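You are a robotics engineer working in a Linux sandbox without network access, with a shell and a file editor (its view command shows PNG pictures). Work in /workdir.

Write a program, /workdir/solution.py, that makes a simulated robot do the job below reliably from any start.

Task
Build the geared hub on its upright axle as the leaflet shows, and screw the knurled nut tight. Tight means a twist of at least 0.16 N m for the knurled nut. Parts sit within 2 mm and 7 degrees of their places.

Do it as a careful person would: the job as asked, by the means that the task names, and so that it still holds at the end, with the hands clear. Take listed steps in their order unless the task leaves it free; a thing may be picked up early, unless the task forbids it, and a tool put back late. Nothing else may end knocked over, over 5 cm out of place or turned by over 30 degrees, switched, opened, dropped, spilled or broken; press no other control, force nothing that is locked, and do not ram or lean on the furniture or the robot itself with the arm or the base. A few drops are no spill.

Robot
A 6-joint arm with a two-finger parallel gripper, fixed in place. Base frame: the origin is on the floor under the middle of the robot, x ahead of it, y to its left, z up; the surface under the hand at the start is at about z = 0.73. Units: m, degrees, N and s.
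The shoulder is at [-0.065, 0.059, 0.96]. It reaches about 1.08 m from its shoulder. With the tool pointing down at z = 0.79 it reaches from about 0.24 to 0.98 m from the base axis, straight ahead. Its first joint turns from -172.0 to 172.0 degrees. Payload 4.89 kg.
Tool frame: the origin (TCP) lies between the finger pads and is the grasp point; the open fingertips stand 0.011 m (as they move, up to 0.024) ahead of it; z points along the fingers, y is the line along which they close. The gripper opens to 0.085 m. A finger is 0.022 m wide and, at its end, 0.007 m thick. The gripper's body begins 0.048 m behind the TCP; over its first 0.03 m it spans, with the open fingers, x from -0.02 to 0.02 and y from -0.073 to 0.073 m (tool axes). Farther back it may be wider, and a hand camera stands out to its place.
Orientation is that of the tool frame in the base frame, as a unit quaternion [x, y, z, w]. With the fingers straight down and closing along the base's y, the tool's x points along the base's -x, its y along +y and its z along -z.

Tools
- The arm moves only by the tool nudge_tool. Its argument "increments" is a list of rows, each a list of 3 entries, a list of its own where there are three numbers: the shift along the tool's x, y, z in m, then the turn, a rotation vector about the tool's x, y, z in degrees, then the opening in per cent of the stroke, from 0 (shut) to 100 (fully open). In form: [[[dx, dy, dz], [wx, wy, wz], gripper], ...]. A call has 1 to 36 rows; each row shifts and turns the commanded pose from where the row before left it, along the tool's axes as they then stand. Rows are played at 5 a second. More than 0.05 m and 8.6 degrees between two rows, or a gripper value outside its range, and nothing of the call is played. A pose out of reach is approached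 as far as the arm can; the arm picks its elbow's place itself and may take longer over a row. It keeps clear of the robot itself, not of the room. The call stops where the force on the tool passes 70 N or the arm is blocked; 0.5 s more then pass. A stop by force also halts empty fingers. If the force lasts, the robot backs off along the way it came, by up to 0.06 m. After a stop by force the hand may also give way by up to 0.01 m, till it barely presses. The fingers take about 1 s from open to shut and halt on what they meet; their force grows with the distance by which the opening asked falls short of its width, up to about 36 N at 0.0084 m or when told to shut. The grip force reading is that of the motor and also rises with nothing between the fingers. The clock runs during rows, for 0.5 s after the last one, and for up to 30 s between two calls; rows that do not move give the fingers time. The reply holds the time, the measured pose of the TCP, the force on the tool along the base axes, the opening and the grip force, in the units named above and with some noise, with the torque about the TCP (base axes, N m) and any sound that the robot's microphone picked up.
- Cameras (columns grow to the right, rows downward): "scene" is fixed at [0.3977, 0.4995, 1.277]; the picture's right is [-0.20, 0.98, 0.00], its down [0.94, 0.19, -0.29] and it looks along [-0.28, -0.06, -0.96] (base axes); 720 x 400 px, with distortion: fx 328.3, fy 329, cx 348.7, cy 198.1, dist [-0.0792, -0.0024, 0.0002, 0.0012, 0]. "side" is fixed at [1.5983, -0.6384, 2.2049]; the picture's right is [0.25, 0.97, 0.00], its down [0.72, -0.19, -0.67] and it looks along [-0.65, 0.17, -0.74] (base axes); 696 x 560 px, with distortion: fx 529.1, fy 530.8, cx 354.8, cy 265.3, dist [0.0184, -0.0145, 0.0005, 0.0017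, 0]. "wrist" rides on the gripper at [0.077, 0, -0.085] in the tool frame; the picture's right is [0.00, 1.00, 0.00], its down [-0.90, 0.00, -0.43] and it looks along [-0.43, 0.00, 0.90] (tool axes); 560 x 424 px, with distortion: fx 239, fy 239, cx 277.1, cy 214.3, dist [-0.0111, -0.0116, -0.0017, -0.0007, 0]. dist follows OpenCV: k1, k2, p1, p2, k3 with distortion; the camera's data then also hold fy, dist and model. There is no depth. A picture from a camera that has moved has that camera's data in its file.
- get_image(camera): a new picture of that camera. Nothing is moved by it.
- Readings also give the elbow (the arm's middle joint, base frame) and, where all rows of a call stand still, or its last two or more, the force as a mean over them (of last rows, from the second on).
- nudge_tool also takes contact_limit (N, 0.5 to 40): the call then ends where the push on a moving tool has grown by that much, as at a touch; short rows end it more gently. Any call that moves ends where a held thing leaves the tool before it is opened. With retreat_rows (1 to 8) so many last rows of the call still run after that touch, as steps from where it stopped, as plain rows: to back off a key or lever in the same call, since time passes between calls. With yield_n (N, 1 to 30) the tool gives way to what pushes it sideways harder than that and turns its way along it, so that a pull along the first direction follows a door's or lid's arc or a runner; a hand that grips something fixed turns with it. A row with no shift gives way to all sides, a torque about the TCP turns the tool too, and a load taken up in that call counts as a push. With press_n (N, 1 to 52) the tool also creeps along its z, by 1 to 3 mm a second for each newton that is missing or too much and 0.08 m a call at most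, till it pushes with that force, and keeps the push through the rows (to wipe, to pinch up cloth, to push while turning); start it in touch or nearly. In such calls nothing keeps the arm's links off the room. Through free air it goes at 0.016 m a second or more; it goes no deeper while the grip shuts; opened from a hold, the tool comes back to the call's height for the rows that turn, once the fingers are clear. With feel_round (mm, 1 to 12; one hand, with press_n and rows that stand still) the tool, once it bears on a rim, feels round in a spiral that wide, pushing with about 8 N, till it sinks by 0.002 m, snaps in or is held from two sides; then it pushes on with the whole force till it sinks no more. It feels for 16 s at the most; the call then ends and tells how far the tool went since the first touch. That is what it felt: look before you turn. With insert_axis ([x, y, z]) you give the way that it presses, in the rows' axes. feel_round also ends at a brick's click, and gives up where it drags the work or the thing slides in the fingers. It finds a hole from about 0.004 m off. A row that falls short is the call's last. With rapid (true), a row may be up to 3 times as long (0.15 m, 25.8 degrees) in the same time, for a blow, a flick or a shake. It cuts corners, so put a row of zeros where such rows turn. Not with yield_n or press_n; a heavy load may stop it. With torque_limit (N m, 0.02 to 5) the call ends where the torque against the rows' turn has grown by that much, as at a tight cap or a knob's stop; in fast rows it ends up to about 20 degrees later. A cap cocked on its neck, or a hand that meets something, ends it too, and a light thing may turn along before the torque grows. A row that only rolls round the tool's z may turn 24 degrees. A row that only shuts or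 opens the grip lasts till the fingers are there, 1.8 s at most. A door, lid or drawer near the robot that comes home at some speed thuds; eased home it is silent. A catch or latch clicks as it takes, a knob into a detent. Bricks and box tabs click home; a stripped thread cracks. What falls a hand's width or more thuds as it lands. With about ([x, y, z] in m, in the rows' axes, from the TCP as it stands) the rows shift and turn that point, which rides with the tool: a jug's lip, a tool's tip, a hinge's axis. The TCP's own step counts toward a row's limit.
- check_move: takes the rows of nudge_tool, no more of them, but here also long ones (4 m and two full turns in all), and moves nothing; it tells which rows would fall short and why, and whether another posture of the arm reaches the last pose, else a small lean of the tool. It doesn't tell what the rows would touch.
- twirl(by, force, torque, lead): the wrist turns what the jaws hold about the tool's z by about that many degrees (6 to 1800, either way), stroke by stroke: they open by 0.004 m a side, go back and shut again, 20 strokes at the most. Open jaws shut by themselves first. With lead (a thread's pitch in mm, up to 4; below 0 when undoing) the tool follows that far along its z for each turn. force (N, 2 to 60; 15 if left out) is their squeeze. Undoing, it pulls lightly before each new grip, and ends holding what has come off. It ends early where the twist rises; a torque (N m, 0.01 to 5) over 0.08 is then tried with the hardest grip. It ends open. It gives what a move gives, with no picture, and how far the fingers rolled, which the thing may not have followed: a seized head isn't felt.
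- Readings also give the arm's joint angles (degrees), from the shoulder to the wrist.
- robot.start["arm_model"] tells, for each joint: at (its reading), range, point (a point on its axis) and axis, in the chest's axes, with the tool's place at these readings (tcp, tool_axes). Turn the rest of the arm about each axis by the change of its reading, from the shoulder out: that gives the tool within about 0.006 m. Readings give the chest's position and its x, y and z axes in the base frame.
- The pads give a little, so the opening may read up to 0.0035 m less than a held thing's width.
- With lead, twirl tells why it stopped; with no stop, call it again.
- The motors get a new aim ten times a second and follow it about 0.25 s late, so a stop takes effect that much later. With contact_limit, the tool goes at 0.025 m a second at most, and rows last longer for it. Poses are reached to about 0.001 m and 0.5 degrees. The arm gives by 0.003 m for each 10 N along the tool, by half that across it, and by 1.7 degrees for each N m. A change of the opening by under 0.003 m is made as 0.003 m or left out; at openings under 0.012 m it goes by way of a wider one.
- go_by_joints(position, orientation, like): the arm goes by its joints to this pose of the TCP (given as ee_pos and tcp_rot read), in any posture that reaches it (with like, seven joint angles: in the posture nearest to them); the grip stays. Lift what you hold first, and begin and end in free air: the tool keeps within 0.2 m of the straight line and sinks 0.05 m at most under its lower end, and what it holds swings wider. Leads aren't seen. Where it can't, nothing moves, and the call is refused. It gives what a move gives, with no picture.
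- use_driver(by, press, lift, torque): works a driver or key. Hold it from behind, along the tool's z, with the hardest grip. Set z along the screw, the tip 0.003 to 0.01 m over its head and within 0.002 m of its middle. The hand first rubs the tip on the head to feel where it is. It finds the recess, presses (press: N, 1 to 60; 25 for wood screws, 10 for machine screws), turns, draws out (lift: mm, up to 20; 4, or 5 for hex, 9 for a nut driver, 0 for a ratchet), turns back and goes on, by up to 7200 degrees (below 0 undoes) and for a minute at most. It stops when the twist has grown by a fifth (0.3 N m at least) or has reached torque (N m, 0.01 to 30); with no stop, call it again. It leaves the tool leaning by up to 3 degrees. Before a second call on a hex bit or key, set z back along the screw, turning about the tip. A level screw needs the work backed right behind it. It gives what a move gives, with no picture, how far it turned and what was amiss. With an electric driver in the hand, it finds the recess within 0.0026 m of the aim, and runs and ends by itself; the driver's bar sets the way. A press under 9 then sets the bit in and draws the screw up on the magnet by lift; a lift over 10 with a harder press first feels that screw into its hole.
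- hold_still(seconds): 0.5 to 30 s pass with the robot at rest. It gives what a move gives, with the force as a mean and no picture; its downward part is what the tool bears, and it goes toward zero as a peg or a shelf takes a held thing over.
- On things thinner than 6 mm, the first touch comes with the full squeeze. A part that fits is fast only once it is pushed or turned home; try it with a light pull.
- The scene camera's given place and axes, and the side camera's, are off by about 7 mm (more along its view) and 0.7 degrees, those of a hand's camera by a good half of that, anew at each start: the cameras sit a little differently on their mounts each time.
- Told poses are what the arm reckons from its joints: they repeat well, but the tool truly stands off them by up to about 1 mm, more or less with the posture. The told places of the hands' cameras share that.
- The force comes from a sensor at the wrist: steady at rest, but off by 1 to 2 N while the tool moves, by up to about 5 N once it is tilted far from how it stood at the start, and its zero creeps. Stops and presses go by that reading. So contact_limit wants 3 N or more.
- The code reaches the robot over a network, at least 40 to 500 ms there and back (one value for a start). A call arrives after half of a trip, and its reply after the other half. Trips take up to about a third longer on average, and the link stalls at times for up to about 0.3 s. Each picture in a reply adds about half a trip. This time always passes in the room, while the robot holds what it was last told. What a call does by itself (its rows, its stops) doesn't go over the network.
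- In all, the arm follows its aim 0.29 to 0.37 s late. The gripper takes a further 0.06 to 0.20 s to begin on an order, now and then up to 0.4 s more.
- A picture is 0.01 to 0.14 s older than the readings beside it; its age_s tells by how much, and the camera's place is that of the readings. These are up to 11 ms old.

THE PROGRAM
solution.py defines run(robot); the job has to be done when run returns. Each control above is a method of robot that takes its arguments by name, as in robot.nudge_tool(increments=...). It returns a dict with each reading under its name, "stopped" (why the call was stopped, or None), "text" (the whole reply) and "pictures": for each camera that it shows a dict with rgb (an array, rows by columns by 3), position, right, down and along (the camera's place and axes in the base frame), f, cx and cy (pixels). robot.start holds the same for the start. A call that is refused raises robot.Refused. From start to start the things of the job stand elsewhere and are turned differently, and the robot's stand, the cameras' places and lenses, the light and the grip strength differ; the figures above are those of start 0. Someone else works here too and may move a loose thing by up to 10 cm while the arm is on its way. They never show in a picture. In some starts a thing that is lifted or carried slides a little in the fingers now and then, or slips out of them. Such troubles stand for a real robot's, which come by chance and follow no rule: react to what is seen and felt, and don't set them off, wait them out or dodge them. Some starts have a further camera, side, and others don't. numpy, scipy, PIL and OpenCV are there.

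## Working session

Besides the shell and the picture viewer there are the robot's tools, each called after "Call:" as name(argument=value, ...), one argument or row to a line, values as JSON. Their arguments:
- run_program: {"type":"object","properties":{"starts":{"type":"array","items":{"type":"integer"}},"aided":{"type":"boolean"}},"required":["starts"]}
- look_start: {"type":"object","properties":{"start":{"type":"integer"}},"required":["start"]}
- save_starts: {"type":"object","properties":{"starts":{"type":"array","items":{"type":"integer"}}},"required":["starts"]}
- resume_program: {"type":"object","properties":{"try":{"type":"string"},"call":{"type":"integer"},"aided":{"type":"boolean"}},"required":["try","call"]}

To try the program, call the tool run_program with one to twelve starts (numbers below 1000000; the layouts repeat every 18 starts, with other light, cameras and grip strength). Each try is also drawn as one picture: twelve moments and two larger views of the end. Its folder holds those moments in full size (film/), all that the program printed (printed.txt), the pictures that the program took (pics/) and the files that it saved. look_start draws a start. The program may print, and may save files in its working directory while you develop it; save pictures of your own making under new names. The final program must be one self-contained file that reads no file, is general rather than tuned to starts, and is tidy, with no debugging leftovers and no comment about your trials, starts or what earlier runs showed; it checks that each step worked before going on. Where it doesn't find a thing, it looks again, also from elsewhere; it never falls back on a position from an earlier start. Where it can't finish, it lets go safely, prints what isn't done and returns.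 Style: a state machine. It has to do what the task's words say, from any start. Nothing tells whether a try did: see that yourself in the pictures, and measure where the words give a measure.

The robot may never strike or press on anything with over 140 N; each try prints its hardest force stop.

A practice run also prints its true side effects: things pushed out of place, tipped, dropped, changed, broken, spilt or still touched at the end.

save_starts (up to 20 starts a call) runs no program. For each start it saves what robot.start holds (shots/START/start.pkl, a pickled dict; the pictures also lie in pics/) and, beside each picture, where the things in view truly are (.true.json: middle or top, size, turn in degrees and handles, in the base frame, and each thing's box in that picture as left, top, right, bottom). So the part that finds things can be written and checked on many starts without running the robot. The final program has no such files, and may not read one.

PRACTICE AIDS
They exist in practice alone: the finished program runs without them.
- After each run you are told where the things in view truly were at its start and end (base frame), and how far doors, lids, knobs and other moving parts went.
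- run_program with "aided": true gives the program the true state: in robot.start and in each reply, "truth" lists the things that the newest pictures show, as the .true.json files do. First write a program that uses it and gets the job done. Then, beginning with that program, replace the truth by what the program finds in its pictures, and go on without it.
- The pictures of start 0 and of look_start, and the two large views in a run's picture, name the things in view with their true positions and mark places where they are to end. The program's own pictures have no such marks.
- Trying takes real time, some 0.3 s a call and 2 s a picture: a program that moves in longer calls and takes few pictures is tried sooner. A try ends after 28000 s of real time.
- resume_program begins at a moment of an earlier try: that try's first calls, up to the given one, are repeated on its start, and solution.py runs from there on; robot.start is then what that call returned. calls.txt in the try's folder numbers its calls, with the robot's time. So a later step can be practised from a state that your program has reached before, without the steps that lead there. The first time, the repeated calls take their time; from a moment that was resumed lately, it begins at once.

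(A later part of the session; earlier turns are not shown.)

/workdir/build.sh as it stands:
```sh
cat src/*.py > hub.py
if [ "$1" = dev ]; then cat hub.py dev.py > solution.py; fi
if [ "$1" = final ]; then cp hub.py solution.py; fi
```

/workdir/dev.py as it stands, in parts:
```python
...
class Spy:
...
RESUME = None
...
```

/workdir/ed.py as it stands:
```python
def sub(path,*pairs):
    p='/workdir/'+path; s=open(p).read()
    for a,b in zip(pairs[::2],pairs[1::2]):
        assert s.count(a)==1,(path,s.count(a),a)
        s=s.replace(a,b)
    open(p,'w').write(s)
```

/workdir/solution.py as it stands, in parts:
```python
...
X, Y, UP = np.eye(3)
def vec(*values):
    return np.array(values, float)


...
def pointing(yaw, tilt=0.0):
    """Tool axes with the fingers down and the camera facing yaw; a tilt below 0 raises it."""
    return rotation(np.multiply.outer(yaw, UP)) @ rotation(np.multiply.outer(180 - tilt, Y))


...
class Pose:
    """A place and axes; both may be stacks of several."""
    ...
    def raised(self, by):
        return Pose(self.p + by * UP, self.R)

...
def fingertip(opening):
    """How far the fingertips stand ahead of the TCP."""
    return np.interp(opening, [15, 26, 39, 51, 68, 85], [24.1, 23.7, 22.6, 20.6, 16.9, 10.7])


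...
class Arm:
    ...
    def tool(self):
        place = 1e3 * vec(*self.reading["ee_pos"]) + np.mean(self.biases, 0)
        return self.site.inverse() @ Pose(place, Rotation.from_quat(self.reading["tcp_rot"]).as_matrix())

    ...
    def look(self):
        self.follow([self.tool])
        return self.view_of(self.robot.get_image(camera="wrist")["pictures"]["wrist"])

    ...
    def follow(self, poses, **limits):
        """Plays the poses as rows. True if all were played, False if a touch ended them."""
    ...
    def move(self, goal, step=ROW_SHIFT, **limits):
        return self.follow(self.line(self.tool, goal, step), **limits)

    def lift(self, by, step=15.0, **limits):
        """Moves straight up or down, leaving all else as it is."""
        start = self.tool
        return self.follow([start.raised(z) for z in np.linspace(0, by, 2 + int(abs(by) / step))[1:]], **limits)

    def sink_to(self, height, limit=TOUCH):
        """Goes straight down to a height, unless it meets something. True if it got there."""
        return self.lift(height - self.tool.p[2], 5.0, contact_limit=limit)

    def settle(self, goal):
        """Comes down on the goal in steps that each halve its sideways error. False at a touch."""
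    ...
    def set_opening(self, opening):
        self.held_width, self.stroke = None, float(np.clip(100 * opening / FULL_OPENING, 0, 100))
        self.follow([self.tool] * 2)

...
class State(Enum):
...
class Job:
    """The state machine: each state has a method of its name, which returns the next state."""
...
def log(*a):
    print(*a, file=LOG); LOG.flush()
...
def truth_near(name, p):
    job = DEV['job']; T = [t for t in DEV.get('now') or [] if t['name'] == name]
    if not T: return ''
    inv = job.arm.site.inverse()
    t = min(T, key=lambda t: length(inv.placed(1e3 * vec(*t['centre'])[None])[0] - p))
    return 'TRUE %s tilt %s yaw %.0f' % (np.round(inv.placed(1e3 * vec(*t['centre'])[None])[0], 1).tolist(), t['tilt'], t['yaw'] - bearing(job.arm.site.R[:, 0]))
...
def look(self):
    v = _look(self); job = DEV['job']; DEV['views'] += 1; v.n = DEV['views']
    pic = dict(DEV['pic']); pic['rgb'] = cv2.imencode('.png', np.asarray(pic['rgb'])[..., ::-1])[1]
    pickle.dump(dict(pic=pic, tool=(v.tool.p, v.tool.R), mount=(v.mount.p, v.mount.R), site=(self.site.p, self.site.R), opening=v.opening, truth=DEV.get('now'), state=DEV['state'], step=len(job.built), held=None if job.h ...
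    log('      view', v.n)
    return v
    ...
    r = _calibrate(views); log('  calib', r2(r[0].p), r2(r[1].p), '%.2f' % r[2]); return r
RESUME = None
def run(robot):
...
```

View /workdir/leaf.png

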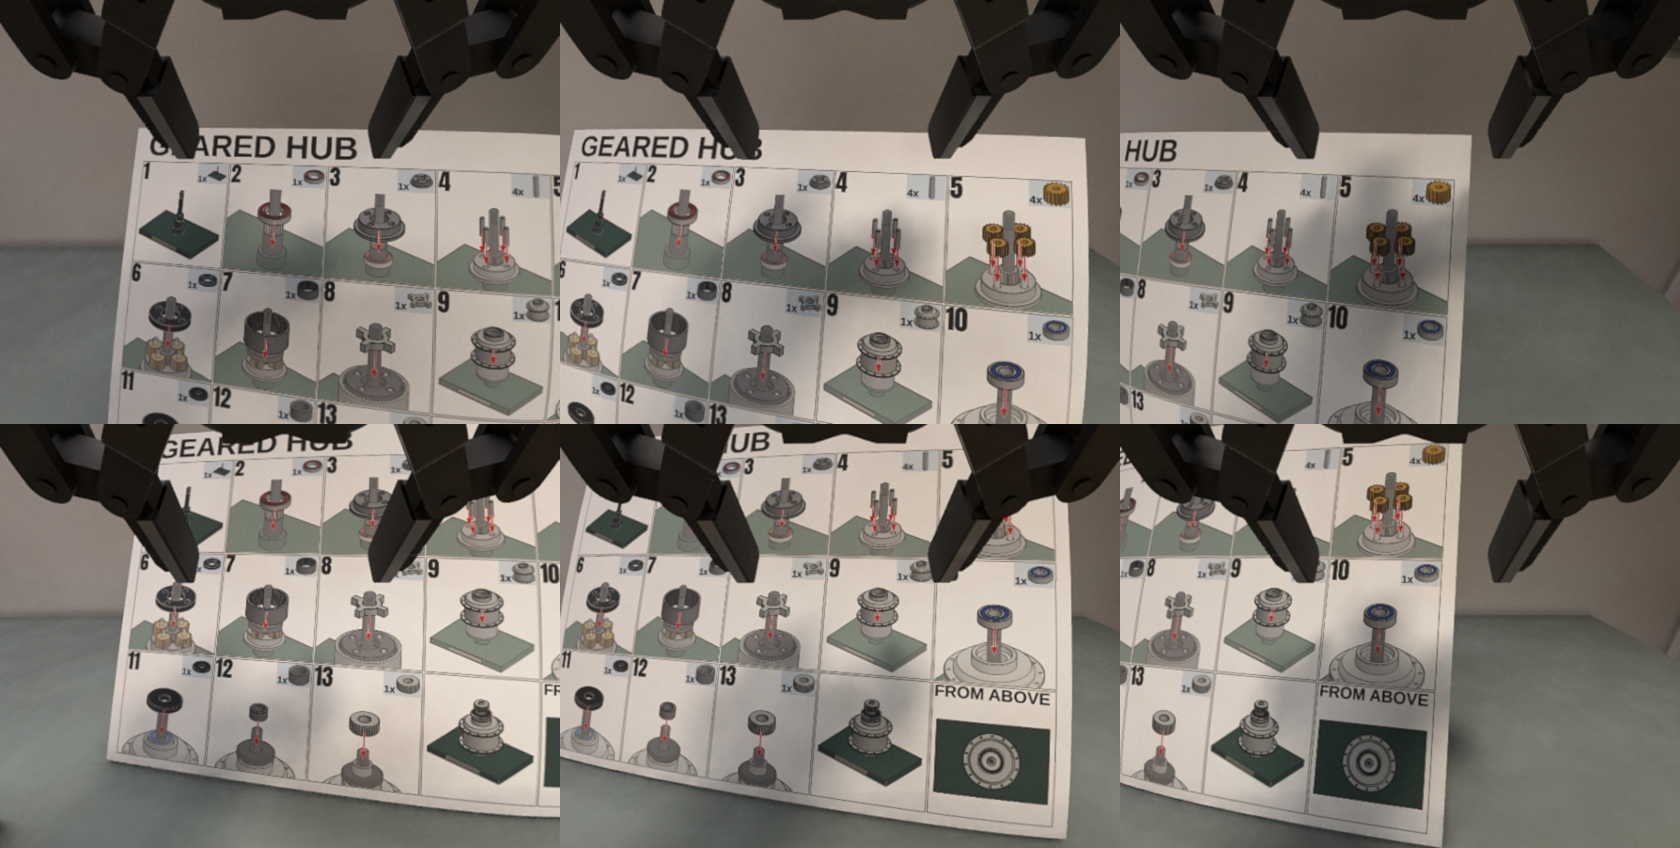

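```bash
cd /workdir && for r in 011 012 013 014; do echo == $r; grep -n -i -A14 "blue" runs/${r}_start7/printed.txt | cut -c1-220 | head -50; done
```

```text
== 011
== 012
== 013
== 014
89:420 blue bearing touch [ -0.5   0.4 852.8] F [-0.1, -0.1, 1.1] M [0.03, -0.02, 0.02] w 0.0 29.1 stopped in row 4: TOUCH
90-421   push [ -0.5   0.4 852.8] F [-0.53, -1.2, 4.77] M [-0.01, -0.01, 0.03] w 0.0 28.7 
91-422   push [ -0.5   0.4 852.8] F [-0.94, -2.22, 9.02] M [0.02, 0.05, 0.04] w 0.0 29.3 
92-423   push [ -0.5   0.4 852.8] F [-1.33, -3.13, 13.0] M [-0.02, 0.05, 0.02] w 0.0 25.6 
93-424   push [ -0.5   0.4 852.8] F [-1.87, -4.05, 17.11] M [-0.06, 0.02, 0.02] w 0.0 26.2 
94-425   push [ -0.5   0.4 852.8] F [-2.35, -4.96, 21.39] M [-0.08, 0.03, 0.02] w 0.0 26.2 
95-426   push [ -0.5   0.4 852.7] F [-2.85, -5.84, 25.28] M [-0.06, 0.04, 0.0] w 0.0 25.6 
96-   truth [([0.432, 0.646, 0.746], -59.0, 0)]
97-   truth [([0.432, 0.646, 0.746], -59.0, 0)]
98-439 grip [-0.2 -0.2 -0. ] F [-0.25, 0.06, 0.26] M [-0.03, -0.07, 0.02] w 36.1 35.6 
99-   truth [([0.256, 0.66, 0.863], 0.0, 0)]
100-446 dust cover touch [  0.7   0.2 826.7] F [-0.9, 0.0, 0.7] M [0.02, -0.13, 0.02] w 36.1 36.1 stopped in row 11: TOUCH
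101-447   push [  0.8   0.2 826.7] F [-1.33, -0.99, 4.47] M [0.0, -0.11, 0.01] w 36.1 36.0 
102-448   push [  0.8   0.3 826.7] F [-1.75, -1.88, 8.73] M [-0.06, -0.09, 0.01] w 36.1 35.4 
103-449   push [  0.8   0.4 826.7] F [-2.26, -2.92, 12.96] M [-0.07, -0.08, 0.02] w 36.1 35.6 
```

```bash
cd /workdir && for r in 2 16; do echo == $r; awk '/INSERT step 14/{f=1} f' runs/021_start$r/log.txt | head -10 | cut -c1-330; done; cat lib1.py | head -80
```

```text
== 2
INSERT step 14 blue bearing call 553
      #554 t793 r1 conta=5.0 [0.3, -0.51, 151.97] [-269.9, -0.0] w25.9 F [0.6, -0.3, 0.1] Mz 0.0 
      #555 t794 r2 conta=5.0 [0.2, -0.41, 148.47] [-269.9, -0.0] w25.9 F [1.0, -0.2, -0.2] Mz 0.0 
      #556 t795 r2 conta=5.0 [0.3, -0.61, 146.57] [-269.9, -0.0] w25.9 F [1.2, 0.1, 0.1] Mz 0.0 
      #557 t796 r2 conta=5.0 [0.19, 0.09, 142.87] [-269.9, -0.0] w25.9 F [1.4, 0.5, -0.1] Mz 0.0 
      #558 t798 r7 conta=5.0 [0.09, 0.39, 137.37] [-269.9, -0.0] w25.9 F [1.1, 0.7, -3.2] Mz 0.01 stopped in row 3: TOUCH
      #559 t804 r5 press=10 feel_=3 [0.5, -0.81, 136.17] [90.0, 0.8] w25.9 F [0.6, 0.2, 0.4] Mz 0.01 the tool went since the first touch: [0.0003, -0.0011, -0.0009] stopped in row 5: it sank and bears again, or is held from two sides; the commanded pose is now the measured one
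      #560 t805 r6 conta=5.0 [0.4, -0.81, 136.17] [90.0, 0.8] w25.9 F [1.0, 0.2, 0.6] Mz 0.01 stopped in row 2: TOUCH
      #561 t806 r2 [0.1, -0.51, 151.37] [90.0, -0.2] w25.9 F [1.4, -0.3, 0.1] Mz 0.0 
  cpu 0.1
== 16
INSERT step 14 blue bearing call 556
      #557 t762 r1 conta=5.0 [0.48, -0.09, 152.28] [89.9, 0.5] w25.5 F [-0.1, 0.6, -0.6] Mz 0.0 
      #558 t764 r2 conta=5.0 [-0.01, -0.59, 149.18] [89.9, 0.5] w25.5 F [0.8, -0.6, -0.5] Mz 0.0 
      #559 t764 r2 conta=5.0 [-0.44, -0.03, 146.38] [89.9, 0.5] w25.5 F [0.1, 0.0, -0.4] Mz 0.0 
      #560 t766 r2 conta=5.0 [-0.72, 0.11, 143.28] [89.9, 0.5] w25.5 F [0.2, 0.4, 0.2] Mz 0.01 
      #561 t767 r7 conta=5.0 [-0.23, 0.04, 139.38] [89.9, 0.5] w25.5 F [0.6, 1.0, -0.3] Mz 0.02 stopped in row 3: TOUCH
      #562 t775 r5 press=10 feel_=3 [0.12, 0.12, 137.88] [89.9, 0.1] w25.5 F [-0.2, -0.4, 0.9] Mz -0.02 the tool went since the first touch: [0.0003, -0.0005, -0.0017] stopped in row 5: it sank and bears again, or is held from two sides; the commanded pose is now the measured one
      #563 t776 r6 conta=5.0 [0.05, 0.19, 137.88] [89.9, -0.0] w25.5 F [0.1, 0.4, 0.6] Mz -0.01 stopped in row 2: TOUCH
      #564 t777 r2 [0.48, 0.05, 151.78] [89.9, 0.2] w25.5 F [-0.4, 0.5, -0.6] Mz -0.02 
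  cpu 0.1
import numpy as np, cv2, pickle
from scipy.spatial.transform import Rotation as Rot
np.set_printoptions(precision=1,suppress=True,linewidth=200)
UP=np.array([0,0,1.])
def down(yaw, tilt=0.0):
    return (Rot.from_euler('z',yaw,degrees=True)*Rot.from_euler('y',-tilt,degrees=True)*Rot.from_quat([0,1,0,0])).as_matrix()
def tip(w): return float(np.interp(w,[0,.0148,.0258,.0388,.0513,.068,.085],[.0241,.0241,.0237,.0226,.0206,.0169,.0107]))
def pct(w): return float(np.clip(w/0.00085,0,100))
class Arm:
    def __init__(s, robot):
        s.r=robot; s.last=robot.start; s.g=pct(s.last['gripper_width']) if s.last['gripper_force']<5 else 0.; s.n=0
    @property
    def p(s): return np.array(s.last['ee_pos'],float)
    @property
    def R(s): return Rot.from_quat(s.last['tcp_rot']).as_matrix()
    def rows(s,p,R,g,step=0.045,astep=8.0):
        p0,R0=s.p,s.R
        rv=Rot.from_matrix(R0.T@R).as_rotvec()
        n=int(max(1,np.ceil(np.linalg.norm(p-p0)/step),np.ceil(np.degrees(np.linalg.norm(rv))/astep)))
        out=[];Rc=R0
        for k in range(n):
            out.append([list(map(float,Rc.T@(p-p0)/n)),list(map(float,np.degrees(rv)/n)),float(g)])
            Rc=Rc@Rot.from_rotvec(rv/n).as_matrix()
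        return out
    def call(s,rows,**kw):
        s.last=s.r.nudge_tool(increments=rows,**kw); s.g=rows[-1][2]; s.n+=1; return s.last
    def go(s,p,R=None,g=None,step=0.045,**kw):
        p=np.array(p,float); R=s.R if R is None else R; g=s.g if g is None else g
        rows=s.rows(p,R,g,step)
        while rows:
            s.call(rows[:36],**kw); rows=rows[36:]
            if s.last['stopped']: break
        return s.last
    def by(s,d,step=0.045,still=0,**kw):
        d=np.array(d,float); n=int(max(1,np.ceil(np.linalg.norm(d)/step-1e-9)))
        return s.call([[list(map(float,s.R.T@d/n)),[0,0,0],s.g]]*n+[[[0,0,0],[0,0,0],s.g]]*still,**kw)
    def turn(s,deg,about=None,step=8,**kw):
        n=int(np.ceil(abs(deg)/step)); w=s.R.T@UP*deg/n
        if about is not None: kw['about']=list(map(float,about))
        return s.call([[[0,0,0],list(map(float,w)),s.g]]*n,**kw)
    def fine(s,p,R):
        s.go(p+UP*.006,R); s.go(p+UP*.004,R); s.go(p+UP*.002,R); s.go(p,R)
    def grip(s,g): return s.call([[[0,0,0],[0,0,0],float(g)]]*2)
    def show(s,tag='',ref=(0,0,0)):
        l=s.last; x=l['text'].split('\n'); extra=[t for t in x if not any(t.startswith(k) for k in('clock','ee_pos','tcp_rot','force','mean force','moment','gripper_','joint','elbow','chest'))]
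        print(s.n,tag,(s.p-ref)*1e3,'F',l.get('mean force',l['force']),'M',l['moment'],'w %.1f'%(l['gripper_width']*1e3),l['gripper_force'],' '.join(extra).replace('the force on the tool changed by as much as was asked; the commanded pose now lies on the row\'s line, as far along as the tool got','TOUCH'))
    def snap(s,name,cam='wrist'):
        r=s.r.get_image(camera=cam); pic=r['pictures'][cam]; s.n+=1
        pic=dict(pic); pic['ee_pos']=s.last['ee_pos']; pic['tcp_rot']=s.last['tcp_rot']; pic['truth']=r.get('truth'); pic['w']=s.last['gripper_width']
        pickle.dump(pic,open(name+'.pkl','wb')); s.truth=r.get('truth'); return pic
    def tr(s,name):
        print('   truth',[(t['centre'],t['yaw'],t['tilt']) for t in (s.truth or []) if t['name']==name])
    def travel(s,p,R,g=None,z=0.93):
        s.go([s.p[0],s.p[1],max(z,s.p[2])]); s.go([p[0],p[1],z],R,g); s.go(p,R)
    def pick(s,c,dia,yaw,tilt,off,centre=True):
        """c: part point; off: where that point lies in the tool frame"""
        c=np.array(c,float)
        if centre:
            R=down(yaw-90); p=c-R@[0,0,tip(dia)-0.002]
            s.travel(p+UP*.04,R,pct(dia+.012)); s.go(p,R,step=.01); s.grip(0); s.show('centre',p); c[:2]+=(R[:,1]*((s.p-p)@R[:,1]))[:2]; s.grip(pct(dia+.012)); s.by(UP*.04)
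        R=down(yaw,tilt); p=c-R@off
        if centre: s.go(p+UP*.04,R)
        else: s.travel(p+UP*.04,R,pct(dia+.012))
        s.fine(p,R); s.grip(0); s.show('grip',p)
        o=s.R.T@(c-s.p); o[1]=0; ax=s.R.T@UP
        s.by(UP*.03,step=.01); return o,ax
AX=np.array([0.255,0.66,0])
```

```bash
cd /workdir && for r in 005_start0 007_start7 008_start7 009_start7; do echo == $r; head -42 runs/${r}/printed.txt | cut -c1-170; done
```

```text
== 005_start0
[('red bearing', [0.075, 0.495, 0.753]), ('planet cage', [-0.029, 0.43, 0.747]), ('planet gear', [0.181, 0.487, 0.747]), ('planet gear', [0.234, 0.454, 0.747]), ('planet 
hub shell 6.6 [-0.1383, 0.556, 0.8221] [-0.7, 0.702, 0.095, 0.094] F [0.3, 1.1, -1.0] M [-0.12, 0.04, 0.01] w 0.0852 0.1 stop None []
gear ring 13.8 [-0.0632, 0.749, 0.7911] [-0.701, 0.702, 0.092, 0.091] F [0.2, 0.5, -0.5] M [-0.07, 0.03, 0.01] w 0.0852 0.1 stop None []
planet cage 21.6 [-0.0284, 0.4348, 0.7911] [-0.7, 0.702, 0.092, 0.093] F [0.0, 0.7, -0.5] M [-0.08, 0.0, 0.01] w 0.0852 0.1 stop None []
red bearing 29.0 [0.0752, 0.4998, 0.7903] [-0.701, 0.701, 0.091, 0.095] F [0.2, 0.3, -0.8] M [-0.02, -0.01, 0.0] w 0.0852 0.0 stop None []
cage plate 36.0 [0.0756, 0.5897, 0.7907] [0.702, -0.701, -0.09, -0.092] F [0.3, 0.3, -0.7] M [-0.02, 0.03, 0.02] w 0.0852 0.0 stop None []
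cross clutch 43.0 [0.0748, 0.6847, 0.7903] [-0.7, 0.701, 0.094, 0.092] F [0.2, 0.1, -0.4] M [-0.01, 0.0, 0.02] w 0.0852 0.0 stop None []
planet gear 50.4 [0.1809, 0.4924, 0.7901] [0.701, -0.7, -0.092, -0.095] F [0.8, 0.1, -0.6] M [0.01, 0.11, 0.04] w 0.0852 0.0 stop None []
hub axle 63.1 [0.2044, 0.5797, 0.8998] [0.665, -0.664, -0.241, -0.243] F [0.5, 0.9, -1.7] M [0.03, 0.04, 0.04] w 0.0852 0.2 stop None []
planet gear 69.4 [0.2341, 0.4591, 0.7912] [-0.699, 0.703, 0.093, 0.092] F [0.1, -0.3, -0.6] M [0.06, 0.0, 0.01] w 0.0852 0.1 stop None []
pin 76.8 [0.3803, 0.49, 0.79] [-0.701, 0.701, 0.092, 0.093] F [0.5, 0.5, -0.6] M [-0.04, 0.05, 0.04] w 0.0852 0.0 stop None []
knurled nut 84.0 [0.3983, 0.5811, 0.7899] [-0.7, 0.702, 0.09, 0.092] F [0.1, 0.5, -0.8] M [-0.04, 0.02, 0.02] w 0.0852 0.0 stop None []
dust cover 91.2 [0.4048, 0.6447, 0.7902] [-0.7, 0.702, 0.093, 0.095] F [0.1, 1.0, -0.3] M [-0.13, 0.0, 0.0] w 0.0852 0.1 stop None []
planet gear 98.9 [0.4812, 0.4312, 0.79] [0.702, -0.7, -0.093, -0.094] F [-0.4, -0.7, -0.9] M [0.11, -0.07, -0.01] w 0.0852 0.0 stop None []
planet gear 106.4 [0.515, 0.727, 0.7906] [-0.701, 0.702, 0.092, 0.09] F [0.4, 0.3, 0.0] M [-0.03, 0.03, 0.03] w 0.0852 0.1 stop None []
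axle sleeve 113.6 [0.5179, 0.5108, 0.7902] [0.703, -0.7, -0.09, -0.092] F [-0.2, 0.7, -0.6] M [-0.06, -0.05, 0.0] w 0.0852 0.2 stop None []
blue bearing 120.9 [0.5261, 0.4689, 0.7899] [0.701, -0.701, -0.092, -0.096] F [0.8, 0.6, -0.6] M [-0.06, 0.09, 0.02] w 0.0852 0.0 stop None []
 124.9 [0.2514, 0.451, 1.0515] [-0.706, 0.708, 0.0, -0.002] F [1.1, -0.1, -1.0] M [0.03, 0.12, 0.01] w 0.0852 0.0 stop None []
 127.0 [0.2514, 0.451, 1.0515] [-0.706, 0.708, 0.0, -0.002] F [1.0, 0.0, -0.8] M [0.01, 0.11, 0.02] w 0.0512 0.1 stop None []
 129.0 [0.2514, 0.451, 1.0515] [-0.706, 0.708, 0.0, -0.002] F [1.2, 0.0, -0.9] M [0.01, 0.13, 0.01] w 0.0252 0.1 stop None []
 130.9 [0.2514, 0.451, 1.0515] [-0.706, 0.708, 0.0, -0.002] F [0.7, -0.2, -0.7] M [0.04, 0.07, 0.02] w 0.0 26.3 stop None []
== 007_start7
arrive 3.2 [0.2547, 0.5606, 0.9001] [0.708, -0.706, 0.001, -0.001] F [0.0, -0.2, 0.2] M [0.03, 0.0, 0.01] w 0.0851 0.0 stop None []
zero 4.3 [0.2546, 0.5605, 0.9] [0.707, -0.707, 0.001, -0.001] F [0.1, -0.2, 0.3] M [0.03, 0.0, 0.02] w 0.0851 0.0 stop None []
zero 5.4 [0.2546, 0.5605, 0.9] [0.707, -0.707, 0.001, -0.001] F [0.1, -0.2, 0.4] M [0.03, 0.01, 0.02] w 0.0851 0.0 stop None []
zero 6.5 [0.2546, 0.5605, 0.9] [0.707, -0.707, 0.001, -0.001] F [-0.2, -0.1, 0.5] M [0.01, -0.02, 0.01] w 0.0851 0.1 stop None []
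hold 8.3 [0.2546, 0.5605, 0.9] [0.707, -0.707, 0.001, -0.001] F [0.0, 0.0, 0.3] M [0.01, -0.01, 0.01] w 0.0851 0.0 stop None []
clock: 8.3
ee_pos: [0.2546, 0.5605, 0.9]
tcp_rot: [0.707, -0.707, 0.001, -0.001]
force: [0.0, 0.0, 0.3]
mean force: [-0.05, -0.11, 0.3]
moment: [0.01, -0.01, 0.01]
gripper_width: 0.0851
gripper_force: 0.0
joint angles: [57.8, 20.7, 0.0, 102.7, 123.4, 90.1, -32.2]
elbow: [0.134, 0.131, 1.358]
chest position: [-0.0001, -0.0002, 0.9599]
chest axes: [[1.0, 0.0, 0.0], [0.0, 1.0, 0.0], [0.0, 0.0, 1.0]]
x+.2 9.3 [0.2546, 0.5605, 0.9] [0.707, -0.707, 0.001, -0.001] F [0.2, -0.3, 0.4] M [0.03, 0.02, 0.01] w 0.0851 0.0 stop None []
x+.2 10.4 [0.2551, 0.5594, 0.9] [0.707, -0.707, 0.001, -0.001] F [0.1, -0.2, 0.0] M [0.04, 0.01, 0.01] w 0.0851 0.1 stop None []
x+.2 11.5 [0.2551, 0.5594, 0.9] [0.707, -0.707, 0.001, -0.001] F [-0.1, -0.2, 0.2] M [0.04, -0.01, 0.01] w 0.0851 0.0 stop None []
x+.2 12.7 [0.2551, 0.5593, 0.9] [0.707, -0.707, 0.001, -0.001] F [-0.2, -0.3, 0.2] M [0.05, -0.04, 0.01] w 0.0851 0.0 stop None []
y+.5 13.8 [0.2551, 0.5593, 0.9] [0.707, -0.707, 0.001, -0.001] F [0.1, -0.1, 0.1] M [0.02, 0.01, 0.01] w 0.0851 0.1 stop None []
y+.5 14.9 [0.254, 0.559, 0.8999] [0.707, -0.707, 0.001, -0.001] F [0.0, -0.5, -0.2] M [0.07, -0.01, 0.01] w 0.0851 0.0 stop None []
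y+.5 15.9 [0.2541, 0.559, 0.8999] [0.707, -0.707, 0.001, -0.001] F [0.2, -0.5, -0.1] M [0.06, 0.02, 0.01] w 0.0851 0.1 stop None []
z+.5 17.0 [0.2541, 0.559, 0.8999] [0.707, -0.707, 0.001, -0.001] F [0.1, -0.3, -0.2] M [0.04, 0.01, 0.01] w 0.0851 0.1 stop None []
z+.5 18.1 [0.2532, 0.5593, 0.8993] [0.707, -0.707, 0.001, -0.001] F [0.6, -0.3, 0.0] M [0.04, 0.1, 0.01] w 0.0851 0.1 stop None []
rz+.3 19.2 [0.2533, 0.5593, 0.8994] [0.707, -0.707, 0.001, -0.001] F [0.5, -0.4, -0.1] M [0.06, 0.07, 0.01] w 0.0851 0.0 stop None []
rz+.3 20.3 [0.2533, 0.5593, 0.8995] [-0.704, 0.71, -0.001, 0.001] F [0.3, -0.3, 0.2] M [0.05, 0.05, 0.01] w 0.0851 0.0 stop None []
rx+.3 21.4 [0.2533, 0.5593, 0.8995] [-0.704, 0.71, -0.001, 0.001] F [0.4, -0.4, 0.3] M [0.05, 0.06, 0.02] w 0.0851 0.1 stop None []
rx+.3 22.5 [0.2532, 0.5592, 0.8994] [-0.704, 0.71, -0.003, 0.005] F [0.2, -0.3, 0.1] M [0.04, 0.03, 0.01] w 0.0851 0.0 stop None []
above 28.0 [0.101, 0.7, 0.7742] [-0.706, 0.708, -0.001, -0.001] F [-0.8, -0.6, 0.5] M [0.08, -0.12, -0.01] w 0.0851 0.0 stop None []
touch 33.5 [0.1002, 0.6994, 0.7527] [-0.706, 0.708, -0.001, -0.001] F [0.2, -0.8, 1.0] M [0.13, 0.01, 0.02] w 0.0851 0.4 stop stopped in row 24: the force on the tool cha
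clock: 33.5
ee_pos: [0.1002, 0.6994, 0.7527]
tcp_rot: [-0.706, 0.708, -0.001, -0.001]
force: [0.2, -0.8, 1.0]
moment: [0.13, 0.01, 0.02]
gripper_width: 0.0851
gripper_force: 0.4
joint angles: [75.7, 45.0, 0.0, 87.7, 132.5, 90.0, -14.2]
elbow: [0.1271, 0.2931, 1.2609]
joints allow a turn about the tool's z of: [190.0, -160.0]
== 008_start7
== 009_start7
5 axle [  0.1  -0.3 864.6] F [-0.11, -1.01, 0.28] M [0.05, 0.0, 0.03] w 9.5 35.4 
11 axle [  0.   -0.1 865.4] F [0.18, 0.09, 0.55] M [-0.01, 0.0, 0.04] w 9.5 35.4 
17 centre [-0.2  0.2  0.5] F [0.12, -0.22, 0.61] M [0.03, 0.01, 0.01] w 30.0 35.5 
25 grip [ 0.2 -0.3  0.3] F [-1.17, -0.5, 0.86] M [0.1, -0.18, 0.07] w 30.0 35.8 
33 over [-0.1 -0.2 -0.2] F [-1.2, 0.0, 0.2] M [0.01, -0.16, 0.07] w 30.0 35.6 
   truth [([0.255, 0.66, 0.868], -1.0, 0)]
36 sun [  0.2   0.  805.7] F [-1.7, 0.1, 0.1] M [-0.03, -0.23, 0.09] w 30.0 36.0 
   truth [([0.255, 0.66, 0.806], -1.0, 0)]
38 in [  0.3   0.  802.4] F [-1.52, -0.19, 0.36] M [0.01, -0.19, 0.08] w 30.0 35.2 
39 in [  0.3   0.1 799.5] F [-1.27, -0.47, 0.36] M [0.09, -0.14, 0.06] w 30.0 35.7 
40 in [ -0.1  -0.2 796.8] F [-1.56, -0.62, 0.24] M [0.09, -0.19, 0.08] w 30.0 35.4 
41 in [  0.   -0.4 793.6] F [-1.79, 0.0, 0.04] M [0.01, -0.22, 0.1] w 30.0 35.9 
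42 in [  0.   -0.1 791.1] F [-1.97, -0.28, -0.12] M [0.01, -0.25, 0.1] w 30.0 36.0 
43 in [  0.   -0.3 790.4] F [-2.08, -1.32, 4.69] M [0.0, -0.21, 0.08] w 30.0 35.9 
44 in [  0.   -0.2 790.3] F [-2.68, -3.02, 12.05] M [-0.08, -0.16, 0.07] w 30.0 36.3 
45 in [  0.2   0.  789.5] F [-2.68, -3.58, 17.09] M [-0.15, -0.18, 0.07] w 30.0 35.9 
46 in [  0.1   0.1 787.1] F [-1.18, -3.6, 17.99] M [-0.16, -0.25, 0.09] w 30.0 35.7 
47 in [  0.2   0.2 784. ] F [-0.67, -2.55, 17.04] M [-0.17, -0.2, 0.06] w 30.0 36.3 
48 in [  0.    0.1 780.8] F [-0.78, -1.85, 17.01] M [-0.2, -0.17, 0.06] w 30.0 35.9 
49 in [  0.2   0.1 777.9] F [-0.94, -0.52, 17.11] M [-0.14, -0.12, 0.05] w 30.0 36.0 
50 in [  0.2   0.  775. ] F [-1.48, -1.09, 17.57] M [-0.02, -0.18, 0.08] w 30.0 35.9 
51 in [  0.3  -0.1 771.8] F [-1.41, -0.61, 17.5] M [-0.09, -0.17, 0.06] w 30.0 35.9 
   truth [([0.255, 0.66, 0.772], -1.0, 0)]
```

```bash
cd /workdir && for r in 2 8 16; do echo == $r; awk '/PRESS step 0/{f=1} f' runs/021_start$r/log.txt | sed -n 8,17p | cut -c1-200; done; for r in 13 7; do echo == 018 $r;  awk '/INSERT step 0/{f=1} f' runs/018_start$r/log.txt | sed -n 1,24p | cut -c1-200; done
```

```text
== 2
      #90 t138 r5 conta=5.0 [0.28, 0.55, 77.87] [90.0, -25.2] w20.9 F [0.4, 0.7, 2.0] Mz -0.01 stopped in row 3: TOUCH
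      #91 t143 r20 press=32 [0.58, 1.05, 73.47] [-269.8, -24.9] w21.2 F [0.2, -4.4, 30.8] Mz 0.0 
      #92 t144 r2 [0.09, -0.15, 75.27] [-269.9, -25.0] w20.9 F [0.5, 0.1, 0.7] Mz -0.02 
      #93 t145 r4 conta=5.0 [0.29, -0.45, 73.77] [-269.9, -25.0] w20.9 F [0.5, 0.9, 1.2] Mz -0.02 stopped in row 2: TOUCH
      #94 t150 r20 press=42 [0.48, 1.15, 58.27] [-269.7, -24.9] w21.6 F [-0.7, -7.8, 42.8] Mz 0.01 
      #95 t151 r2 [-0.02, 0.15, 60.27] [-269.9, -25.0] w20.9 F [0.2, 0.6, 0.4] Mz -0.02 
      #96 t152 r1 conta=5.0 [-0.11, 0.05, 58.77] [-269.9, -25.0] w20.9 F [-0.1, 0.9, 1.3] Mz 0.02 stopped in row 1: TOUCH
      #97 t153 r2 [-0.31, -0.05, 73.37] [-269.9, -25.0] w20.9 F [0.4, 0.0, -0.2] Mz -0.03 
  cpu 0.1
VERIFY step 0 red bearing call 97
== 8
      #90 t151 r5 conta=5.0 [0.42, -0.36, 77.63] [89.9, -25.4] w20.9 F [0.2, 1.0, 1.6] Mz 0.03 stopped in row 3: TOUCH
      #91 t156 r20 press=32 [0.42, 0.74, 72.93] [89.9, -25.1] w21.3 F [1.1, -3.7, 30.8] Mz -0.01 
      #92 t157 r2 [-0.48, -0.76, 73.63] [90.0, -25.1] w20.9 F [0.7, 0.7, 1.1] Mz 0.0 
      #93 t158 r4 conta=5.0 [-0.38, -0.66, 73.33] [90.0, -25.1] w20.9 F [0.3, 0.6, 1.7] Mz 0.02 stopped in row 3: TOUCH
      #94 t163 r20 press=42 [0.12, 0.44, 58.43] [90.0, -24.9] w19.4 F [-2.0, -6.8, 42.6] Mz 0.01 
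      #95 t165 r2 [-0.38, -0.36, 60.53] [-269.9, -25.2] w21.7 F [0.1, 0.2, 0.4] Mz 0.02 
      #96 t166 r1 conta=5.0 [-0.78, -0.36, 58.73] [-269.9, -25.2] w21.7 F [0.2, 0.3, 2.1] Mz 0.0 stopped in row 1: TOUCH
      #97 t167 r2 [-0.68, -0.56, 73.53] [-269.9, -25.1] w21.7 F [0.2, 0.2, 0.5] Mz -0.02 
  cpu 0.1
VERIFY step 0 red bearing call 97
== 16
      #93 t132 r5 conta=5.0 [0.46, 0.04, 77.6] [90.0, -25.0] w20.8 F [0.7, 1.3, -0.4] Mz -0.06 stopped in row 3: TOUCH
      #94 t137 r20 press=32 [-0.39, 1.02, 72.6] [-270.0, -24.8] w21.3 F [-1.4, -2.4, 30.4] Mz -0.05 
      #95 t138 r2 [0.18, 0.04, 74.5] [89.9, -24.9] w20.8 F [0.8, 0.8, -1.7] Mz -0.09 
      #96 t139 r4 conta=5.0 [-0.24, 0.32, 68.0] [89.9, -25.0] w20.8 F [0.6, 0.9, 0.3] Mz -0.06 stopped in row 4: TOUCH
      #97 t144 r20 press=42 [-0.03, 0.53, 58.4] [-270.0, -24.9] w21.3 F [-0.4, -7.8, 42.0] Mz 0.0 
      #98 t145 r2 [0.18, -0.81, 60.3] [-270.0, -25.0] w20.8 F [0.6, 1.5, -0.8] Mz -0.06 
      #99 t146 r1 conta=5.0 [0.18, -0.81, 58.6] [89.9, -25.0] w20.8 F [0.7, 1.4, -0.4] Mz -0.06 stopped in row 1: TOUCH
      #100 t147 r2 [0.25, -0.88, 74.0] [-270.0, -24.9] w20.8 F [-0.2, 1.1, -1.2] Mz -0.02 
  cpu 0.1
VERIFY step 0 red bearing call 100
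== 018 13
INSERT step 0 red bearing call 77
      #78 t124 r12 conta=5.0 [-0.13, 4.32, 89.9] [-269.8, -25.2] w30.0 F [-0.1, -1.4, 1.9] Mz -0.01 
      #79 t125 r1 conta=5.0 [0.22, 4.24, 87.8] [89.6, -24.9] w30.0 F [-0.4, -1.6, 1.1] Mz 0.0 
      #80 t126 r1 conta=5.0 [0.15, 4.17, 84.6] [-269.8, -25.6] w30.0 F [-0.7, -1.6, 1.6] Mz 0.04 
      #81 t126 r1 conta=5.0 [0.01, 4.31, 83.8] [-269.8, -24.9] w30.0 F [-0.6, -1.6, 1.7] Mz 0.04 
      #82 t128 r4 conta=5.0 [0.29, 4.46, 68.6] [89.6, -25.0] w30.0 F [-0.6, -1.6, 2.5] Mz 0.02 stopped in row 4: TOUCH
      #83 t130 r2 [0.29, 4.46, 68.6] [89.6, -25.0] w41.6 F [-0.3, -1.3, 2.3] Mz 0.01 
  cpu 0.0
PRESS step 0 red bearing call 83
      #84 t131 r2 [-0.0, 0.36, 96.8] [89.6, -25.0] w42.0 F [-0.6, -2.0, 1.5] Mz 0.0 
      #85 t132 r2 [-0.0, 0.36, 96.9] [89.6, -25.0] w20.8 F [-0.2, -1.6, 1.3] Mz -0.02 
      #86 t134 r8 conta=5.0 [-0.22, 0.14, 77.6] [89.6, -25.0] w20.8 F [-0.6, -1.5, 2.7] Mz 0.03 stopped in row 6: TOUCH
      #87 t139 r20 press=25 [-0.21, 1.42, 73.2] [89.7, -24.8] w21.6 F [-1.2, -4.9, 24.4] Mz 0.03 
      #88 t140 r3 conta=5.0 [-0.36, -0.14, 77.5] [89.6, -25.0] w20.8 F [-0.6, -1.8, 1.9] Mz 0.02 
      #89 t141 r5 conta=5.0 [-0.57, 0.22, 73.8] [89.6, -25.0] w20.8 F [-0.5, -0.9, 2.3] Mz 0.01 stopped in row 3: TOUCH
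      #90 t146 r20 press=38 [-0.57, 0.64, 58.4] [89.7, -25.4] w21.6 F [-3.5, -10.1, 36.9] Mz -0.01 
      #91 t147 r4 conta=5.0 [-0.36, 0.71, 58.8] [89.7, -25.5] w20.8 F [-0.1, -1.9, 3.5] Mz -0.01 stopped in row 3: TOUCH
      #92 t148 r1 conta=5.0 [0.35, 0.28, 58.8] [89.6, -24.4] w20.8 F [-1.4, -2.6, 6.8] Mz 0.0 
      #93 t149 r1 [0.56, -0.35, 71.8] [89.7, -24.8] w20.8 F [-0.2, -1.3, 1.7] Mz 0.0 
  cpu 0.1
VERIFY step 0 red bearing call 93
      #94 t150 r4 [-0.07, -0.28, 146.8] [89.6, -24.6] w20.8 F [-0.1, -1.8, 1.2] Mz -0.02 
      #95 t152 r2 [-0.07, -0.28, 146.9] [89.6, -24.6] w85.3 F [-0.5, -1.5, 1.2] Mz 0.01 
      #96 t155 r7 [0.14, -0.64, 89.0] [50.1, -0.2] w85.3 F [0.7, -0.3, 0.1] Mz 0.0 
== 018 7
INSERT step 0 red bearing call 77
      #78 t137 r12 conta=5.0 [-0.04, 5.82, 89.43] [89.9, -24.7] w30.0 F [-1.3, -0.1, 0.3] Mz 0.08 
      #79 t138 r1 conta=5.0 [-0.04, 5.92, 87.93] [89.9, -24.9] w30.0 F [-1.3, -0.3, 0.5] Mz 0.07 
      #80 t140 r1 conta=5.0 [0.46, 4.72, 84.63] [89.9, -24.7] w30.0 F [-1.3, -0.1, 0.5] Mz 0.08 
      #81 t141 r1 conta=5.0 [-0.04, 5.72, 82.13] [89.9, -24.7] w30.0 F [-1.4, 0.0, 0.2] Mz 0.07 
      #82 t143 r4 conta=5.0 [-0.34, 5.02, 68.03] [89.9, -25.1] w30.0 F [-1.9, -1.0, 0.7] Mz 0.11 stopped in row 4: TOUCH
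      #83 t144 r2 [-0.34, 5.12, 68.03] [89.9, -25.1] w41.4 F [-1.8, -0.4, 0.5] Mz 0.1 
  cpu 0.0
PRESS step 0 red bearing call 83
      #84 t146 r2 [0.05, -0.28, 95.73] [89.9, -25.3] w41.4 F [-2.2, 0.0, 0.1] Mz 0.1 
      #85 t147 r2 [0.05, -0.18, 95.83] [89.9, -25.3] w20.9 F [-2.1, -0.1, 0.1] Mz 0.1 
      #86 t149 r8 conta=5.0 [0.25, 0.12, 77.73] [-270.0, -25.0] w20.9 F [-1.8, -0.1, 0.8] Mz 0.11 stopped in row 6: TOUCH
      #87 t154 r20 press=25 [0.56, 1.22, 73.23] [89.9, -24.7] w21.3 F [-1.9, -3.1, 23.8] Mz 0.07 
      #88 t156 r3 conta=5.0 [0.45, 0.02, 75.33] [-270.0, -24.9] w20.9 F [-1.5, 0.3, -0.5] Mz 0.07 
      #89 t157 r4 conta=5.0 [0.45, 0.32, 73.73] [89.9, -25.0] w20.9 F [-1.5, 0.6, 0.6] Mz 0.09 stopped in row 3: TOUCH
      #90 t162 r20 press=38 [0.65, 0.72, 58.63] [-270.0, -25.0] w21.3 F [-1.2, -5.0, 25.5] Mz 0.07 
      #91 t163 r4 conta=5.0 [0.55, 0.72, 58.93] [90.0, -25.0] w20.9 F [-1.9, 0.5, 1.5] Mz 0.08 stopped in row 3: TOUCH
      #92 t164 r1 conta=5.0 [0.55, 0.72, 58.93] [-270.0, -24.8] w20.9 F [0.2, 0.3, 5.0] Mz 0.07 
      #93 t165 r1 [-0.45, -0.08, 71.93] [-270.0, -24.9] w20.9 F [-1.9, 0.0, -0.2] Mz 0.07 
  cpu 0.1
VERIFY step 0 red bearing call 93
      #94 t167 r3 [-0.35, 0.02, 147.13] [-270.0, -24.9] w20.9 F [-2.0, 0.0, -0.1] Mz 0.08 
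      #95 t169 r2 [-0.25, 0.12, 146.93] [-270.0, -25.0] w85.1 F [-2.0, 0.0, -0.2] Mz 0.08 
      #96 t171 r7 [-0.35, -0.08, 88.33] [-230.1, -0.1] w85.1 F [-0.1, 0.0, 0.0] Mz 0.02 
```

```bash
cd /workdir && cat > mkres.py <<'E'
# mkres.py run call STATE [exp.py]: dev build that resumes a saved job state
import sys, os, pickle, base64
run, call, state = sys.argv[1], int(sys.argv[2]), sys.argv[3]
os.system('sh build.sh dev')
s = open('solution.py').read()
raw = open(f'runs/{run}/s{call:04d}_{state}.pkl', 'rb').read()
s = s.replace('RESUME = None', f"import base64\nRESUME = (pickle.loads(base64.b64decode({base64.b64encode(raw)!r})), {state!r}, {call})")
for f in sys.argv[4:]: s += '\n' + open(f).read()
open('solution.py', 'w').write(s)
E
cat > xA.py <<'E'
def steps_down(arm, n, d, top):
    z0 = arm.tool
    for k in range(n):
        arm.follow([arm.tool] * 0 + [Pose(arm.tool.p, arm.tool.R).raised(-d)] * 3)
        if (arm.site.R.T @ arm.reading['force'])[2] > top: break
def tr(job, name):
    job.arm.look(); log('   ', truth_near(name, vec(0, 0, 50)))
def press(self):
    arm, kind = self.arm, self.kind
    goal = Pose((kind.seat + kind.height + fingertip(kind.press)) * UP, pointing(90, 0))
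    arm.move(goal.raised(kind.release + 16), 15.0)
    arm.set_opening(kind.press)
    tr(self, kind.name)
    arm.settle(goal.raised(kind.release + 2))
    arm.sink_to(goal.p[2] - 2)
    steps_down(arm, 16, 3, 40)
    arm.lift(40)
    tr(self, kind.name)
    return State.DONE
Job.press = press
E
python mkres.py 021_start0 83 PRESS xA.py; sed -n 80,86p runs/021_start0/calls.txt | cut -c1-150
```

```text
80 130.7 s nudge_tool
81 131.9 s nudge_tool
82 133.6 s nudge_tool
83 135.0 s nudge_tool
84 136.2 s nudge_tool
85 137.8 s nudge_tool
86 138.9 s nudge_tool
```

Call:
resume_program(
  try="021_start0",
  call=83,
  aided=true,
)

```text
start 0: the program crashed; ended at 135 s after 0 calls; force stops 0; side effects: none; picture: runs/022_start0/film.png
truly, at the start (base frame, m): red bearing middle [0.075, 0.495, 0.753], turned 0.0 degrees; planet cage middle [-0.029, 0.43, 0.747], turned -112.0 degrees; planet gear middle [0.181, 0.487, 0.747], turned -161.0 degrees; planet gear middle [0.234, 0.454, 0.747], turned -157.0 degrees; planet gear middle [0.481, 0.426, 0.738], turned -26.0 degrees; planet gear middle [0.515, 0.722, 0.747], turned -18.0 degrees; cage plate middle [0.075, 0.585, 0.753], turned 0.0 degrees; gear ring middle [-0.063, 0.744, 0.754], turned 24.0 degrees; cross clutch middle [0.075, 0.68, 0.753], turned 0.0 degrees; hub shell middle [-0.139, 0.551, 0.769], turned -153.0 degrees; blue bearing middle [0.526, 0.465, 0.746], turned -57.0 degrees; dust cover middle [0.405, 0.64, 0.753], turned 0.0 degrees; axle sleeve middle [0.518, 0.506, 0.746], turned -89.0 degrees; knurled nut middle [0.398, 0.576, 0.747], turned 168.0 degrees; hub axle middle [0.205, 0.61, 0.799], turned 0.0 degrees; hub gear parts board middle [0.205, 0.59, 0.741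], turned 0.0 degrees
truly, at the end (base frame, m): red bearing middle [0.205, 0.61, 0.79], turned -1.0 degrees; planet cage middle [-0.029, 0.43, 0.747], turned -112.0 degrees; planet pin middle [0.33, 0.485, 0.754], turned 0.0 degrees; planet gear middle [0.181, 0.487, 0.747], turned -161.0 degrees; planet pin middle [0.38, 0.485, 0.754], turned 0.0 degrees; planet gear middle [0.234, 0.454, 0.747], turned -157.0 degrees; planet pin middle [0.43, 0.485, 0.754], turned 0.0 degrees; planet gear middle [0.481, 0.426, 0.738], turned -26.0 degrees; planet gear middle [0.515, 0.722, 0.747], turned -18.0 degrees; cage plate middle [0.075, 0.585, 0.753], turned 0.0 degrees; gear ring middle [-0.063, 0.744, 0.754], turned 24.0 degrees; cross clutch middle [0.075, 0.68, 0.753], turned 0.0 degrees; hub shell middle [-0.139, 0.551, 0.769], turned -153.0 degrees; blue bearing middle [0.526, 0.465, 0.746], turned -57.0 degrees; dust cover middle [0.405, 0.64, 0.753], turned 0.0 degrees; axle sleeve middle [0.518, 0.506, 0.746], turned -89.0 degrees
Traceback (most recent call last):
  File "solution.py", line 1454, in run
    job, state = Job(Spy(robot)), State.FIND_FIXTURE
                 ~~~^^^^^^^^^^^^
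  File "solution.py", line 1032, in __init__
    self.arm, self.refused = Arm(robot), robot.Refused
                             ~~~^^^^^^^
  File "solution.py", line 734, in __init__
    self.first_view = self.view_of(robot.start["pictures"]["wrist"])
                                   ~~~~~~~~~~~~~~~~~~~~~~~^^^^^^^^^
KeyError: 'wrist'
```

```bash
cd /workdir && python - <<'E'
from ed import sub
sub('dev.py', "    job, state = Job(Spy(robot)), State.FIND_FIXTURE\n", """    spy = Spy(robot)
    if RESUME:
        spy.start = dict(robot.start); spy.start.update(robot.hold_still(seconds=0.5)); spy.start['pictures'] = robot.get_image(camera='wrist')['pictures']
        spy.start.setdefault('arm_model', dict(point=[[-0.065, 0.059, 0.0]]))
    job, state = Job(spy), State.FIND_FIXTURE
""")
E
python - <<'E'
import pickle,glob
d=pickle.load(open(sorted(glob.glob('/workdir/shots/*/start.pkl'))[0],'rb')); print(d['arm_model']['point'][0], d['chest position'])
E
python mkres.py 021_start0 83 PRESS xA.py
```

```text
[0.06, 0.0, 0.0] [-0.0, -0.0, 0.96]
```

Call:
resume_program(
  try="021_start0",
  call=83,
  aided=true,
)

```text
start 0: the program ran to its end; ended at 725 s after 313 calls; force stops 0; side effects: none; picture: runs/023_start0/film.png
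truly, at the start (base frame, m): red bearing middle [0.075, 0.495, 0.753], turned 0.0 degrees; planet cage middle [-0.029, 0.43, 0.747], turned -112.0 degrees; planet gear middle [0.181, 0.487, 0.747], turned -161.0 degrees; planet gear middle [0.234, 0.454, 0.747], turned -157.0 degrees; planet gear middle [0.481, 0.426, 0.738], turned -26.0 degrees; planet gear middle [0.515, 0.722, 0.747], turned -18.0 degrees; cage plate middle [0.075, 0.585, 0.753], turned 0.0 degrees; gear ring middle [-0.063, 0.744, 0.754], turned 24.0 degrees; cross clutch middle [0.075, 0.68, 0.753], turned 0.0 degrees; hub shell middle [-0.139, 0.551, 0.769], turned -153.0 degrees; blue bearing middle [0.526, 0.465, 0.746], turned -57.0 degrees; dust cover middle [0.405, 0.64, 0.753], turned 0.0 degrees; axle sleeve middle [0.518, 0.506, 0.746], turned -89.0 degrees; knurled nut middle [0.398, 0.576, 0.747], turned 168.0 degrees; hub axle middle [0.205, 0.61, 0.799], turned 0.0 degrees; hub gear parts board middle [0.205, 0.59, 0.741], turned 0.0 degrees
truly, at the end (base frame, m): red bearing middle [0.206, 0.61, 0.781], turned -1.0 degrees; planet cage middle [-0.029, 0.43, 0.747], turned -112.0 degrees; planet pin middle [0.33, 0.485, 0.754], turned 0.0 degrees; planet gear middle [0.181, 0.487, 0.747], turned -161.0 degrees; planet pin middle [0.38, 0.485, 0.754], turned 0.0 degrees; planet gear middle [0.234, 0.454, 0.747], turned -157.0 degrees; planet pin middle [0.43, 0.485, 0.754], turned 0.0 degrees; planet gear middle [0.481, 0.426, 0.738], turned -27.0 degrees; planet pin middle [0.48, 0.485, 0.754], turned 0.0 degrees; planet gear middle [0.515, 0.722, 0.747], turned -18.0 degrees; cage plate middle [0.075, 0.585, 0.753], turned 0.0 degrees; gear ring middle [-0.063, 0.744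, 0.754], turned 24.0 degrees; cross clutch middle [0.075, 0.68, 0.753], turned 0.0 degrees; hub shell middle [-0.139, 0.551, 0.769], turned -153.0 degrees; blue bearing middle [0.526, 0.465, 0.746], turned -57.0 degrees; dust cover middle [0.405, 0.64, 0.753], turned 0.0 degrees
A move failed: stopped in row 3: the held thing left the tool; the commanded pose is now the measured one
Giving up: no progress in state LOCATE.
Not fitted: 1 x red bearing, 1 x planet cage, 4 x planet pin, 4 x planet gear, 1 x cage plate, 1 x gear ring, 1 x cross clutch, 1 x hub shell, 1 x blue bearing, 1 x dust cover, 1 x axle sleeve, 1 x knurled nut.
The nut is not tight.
```

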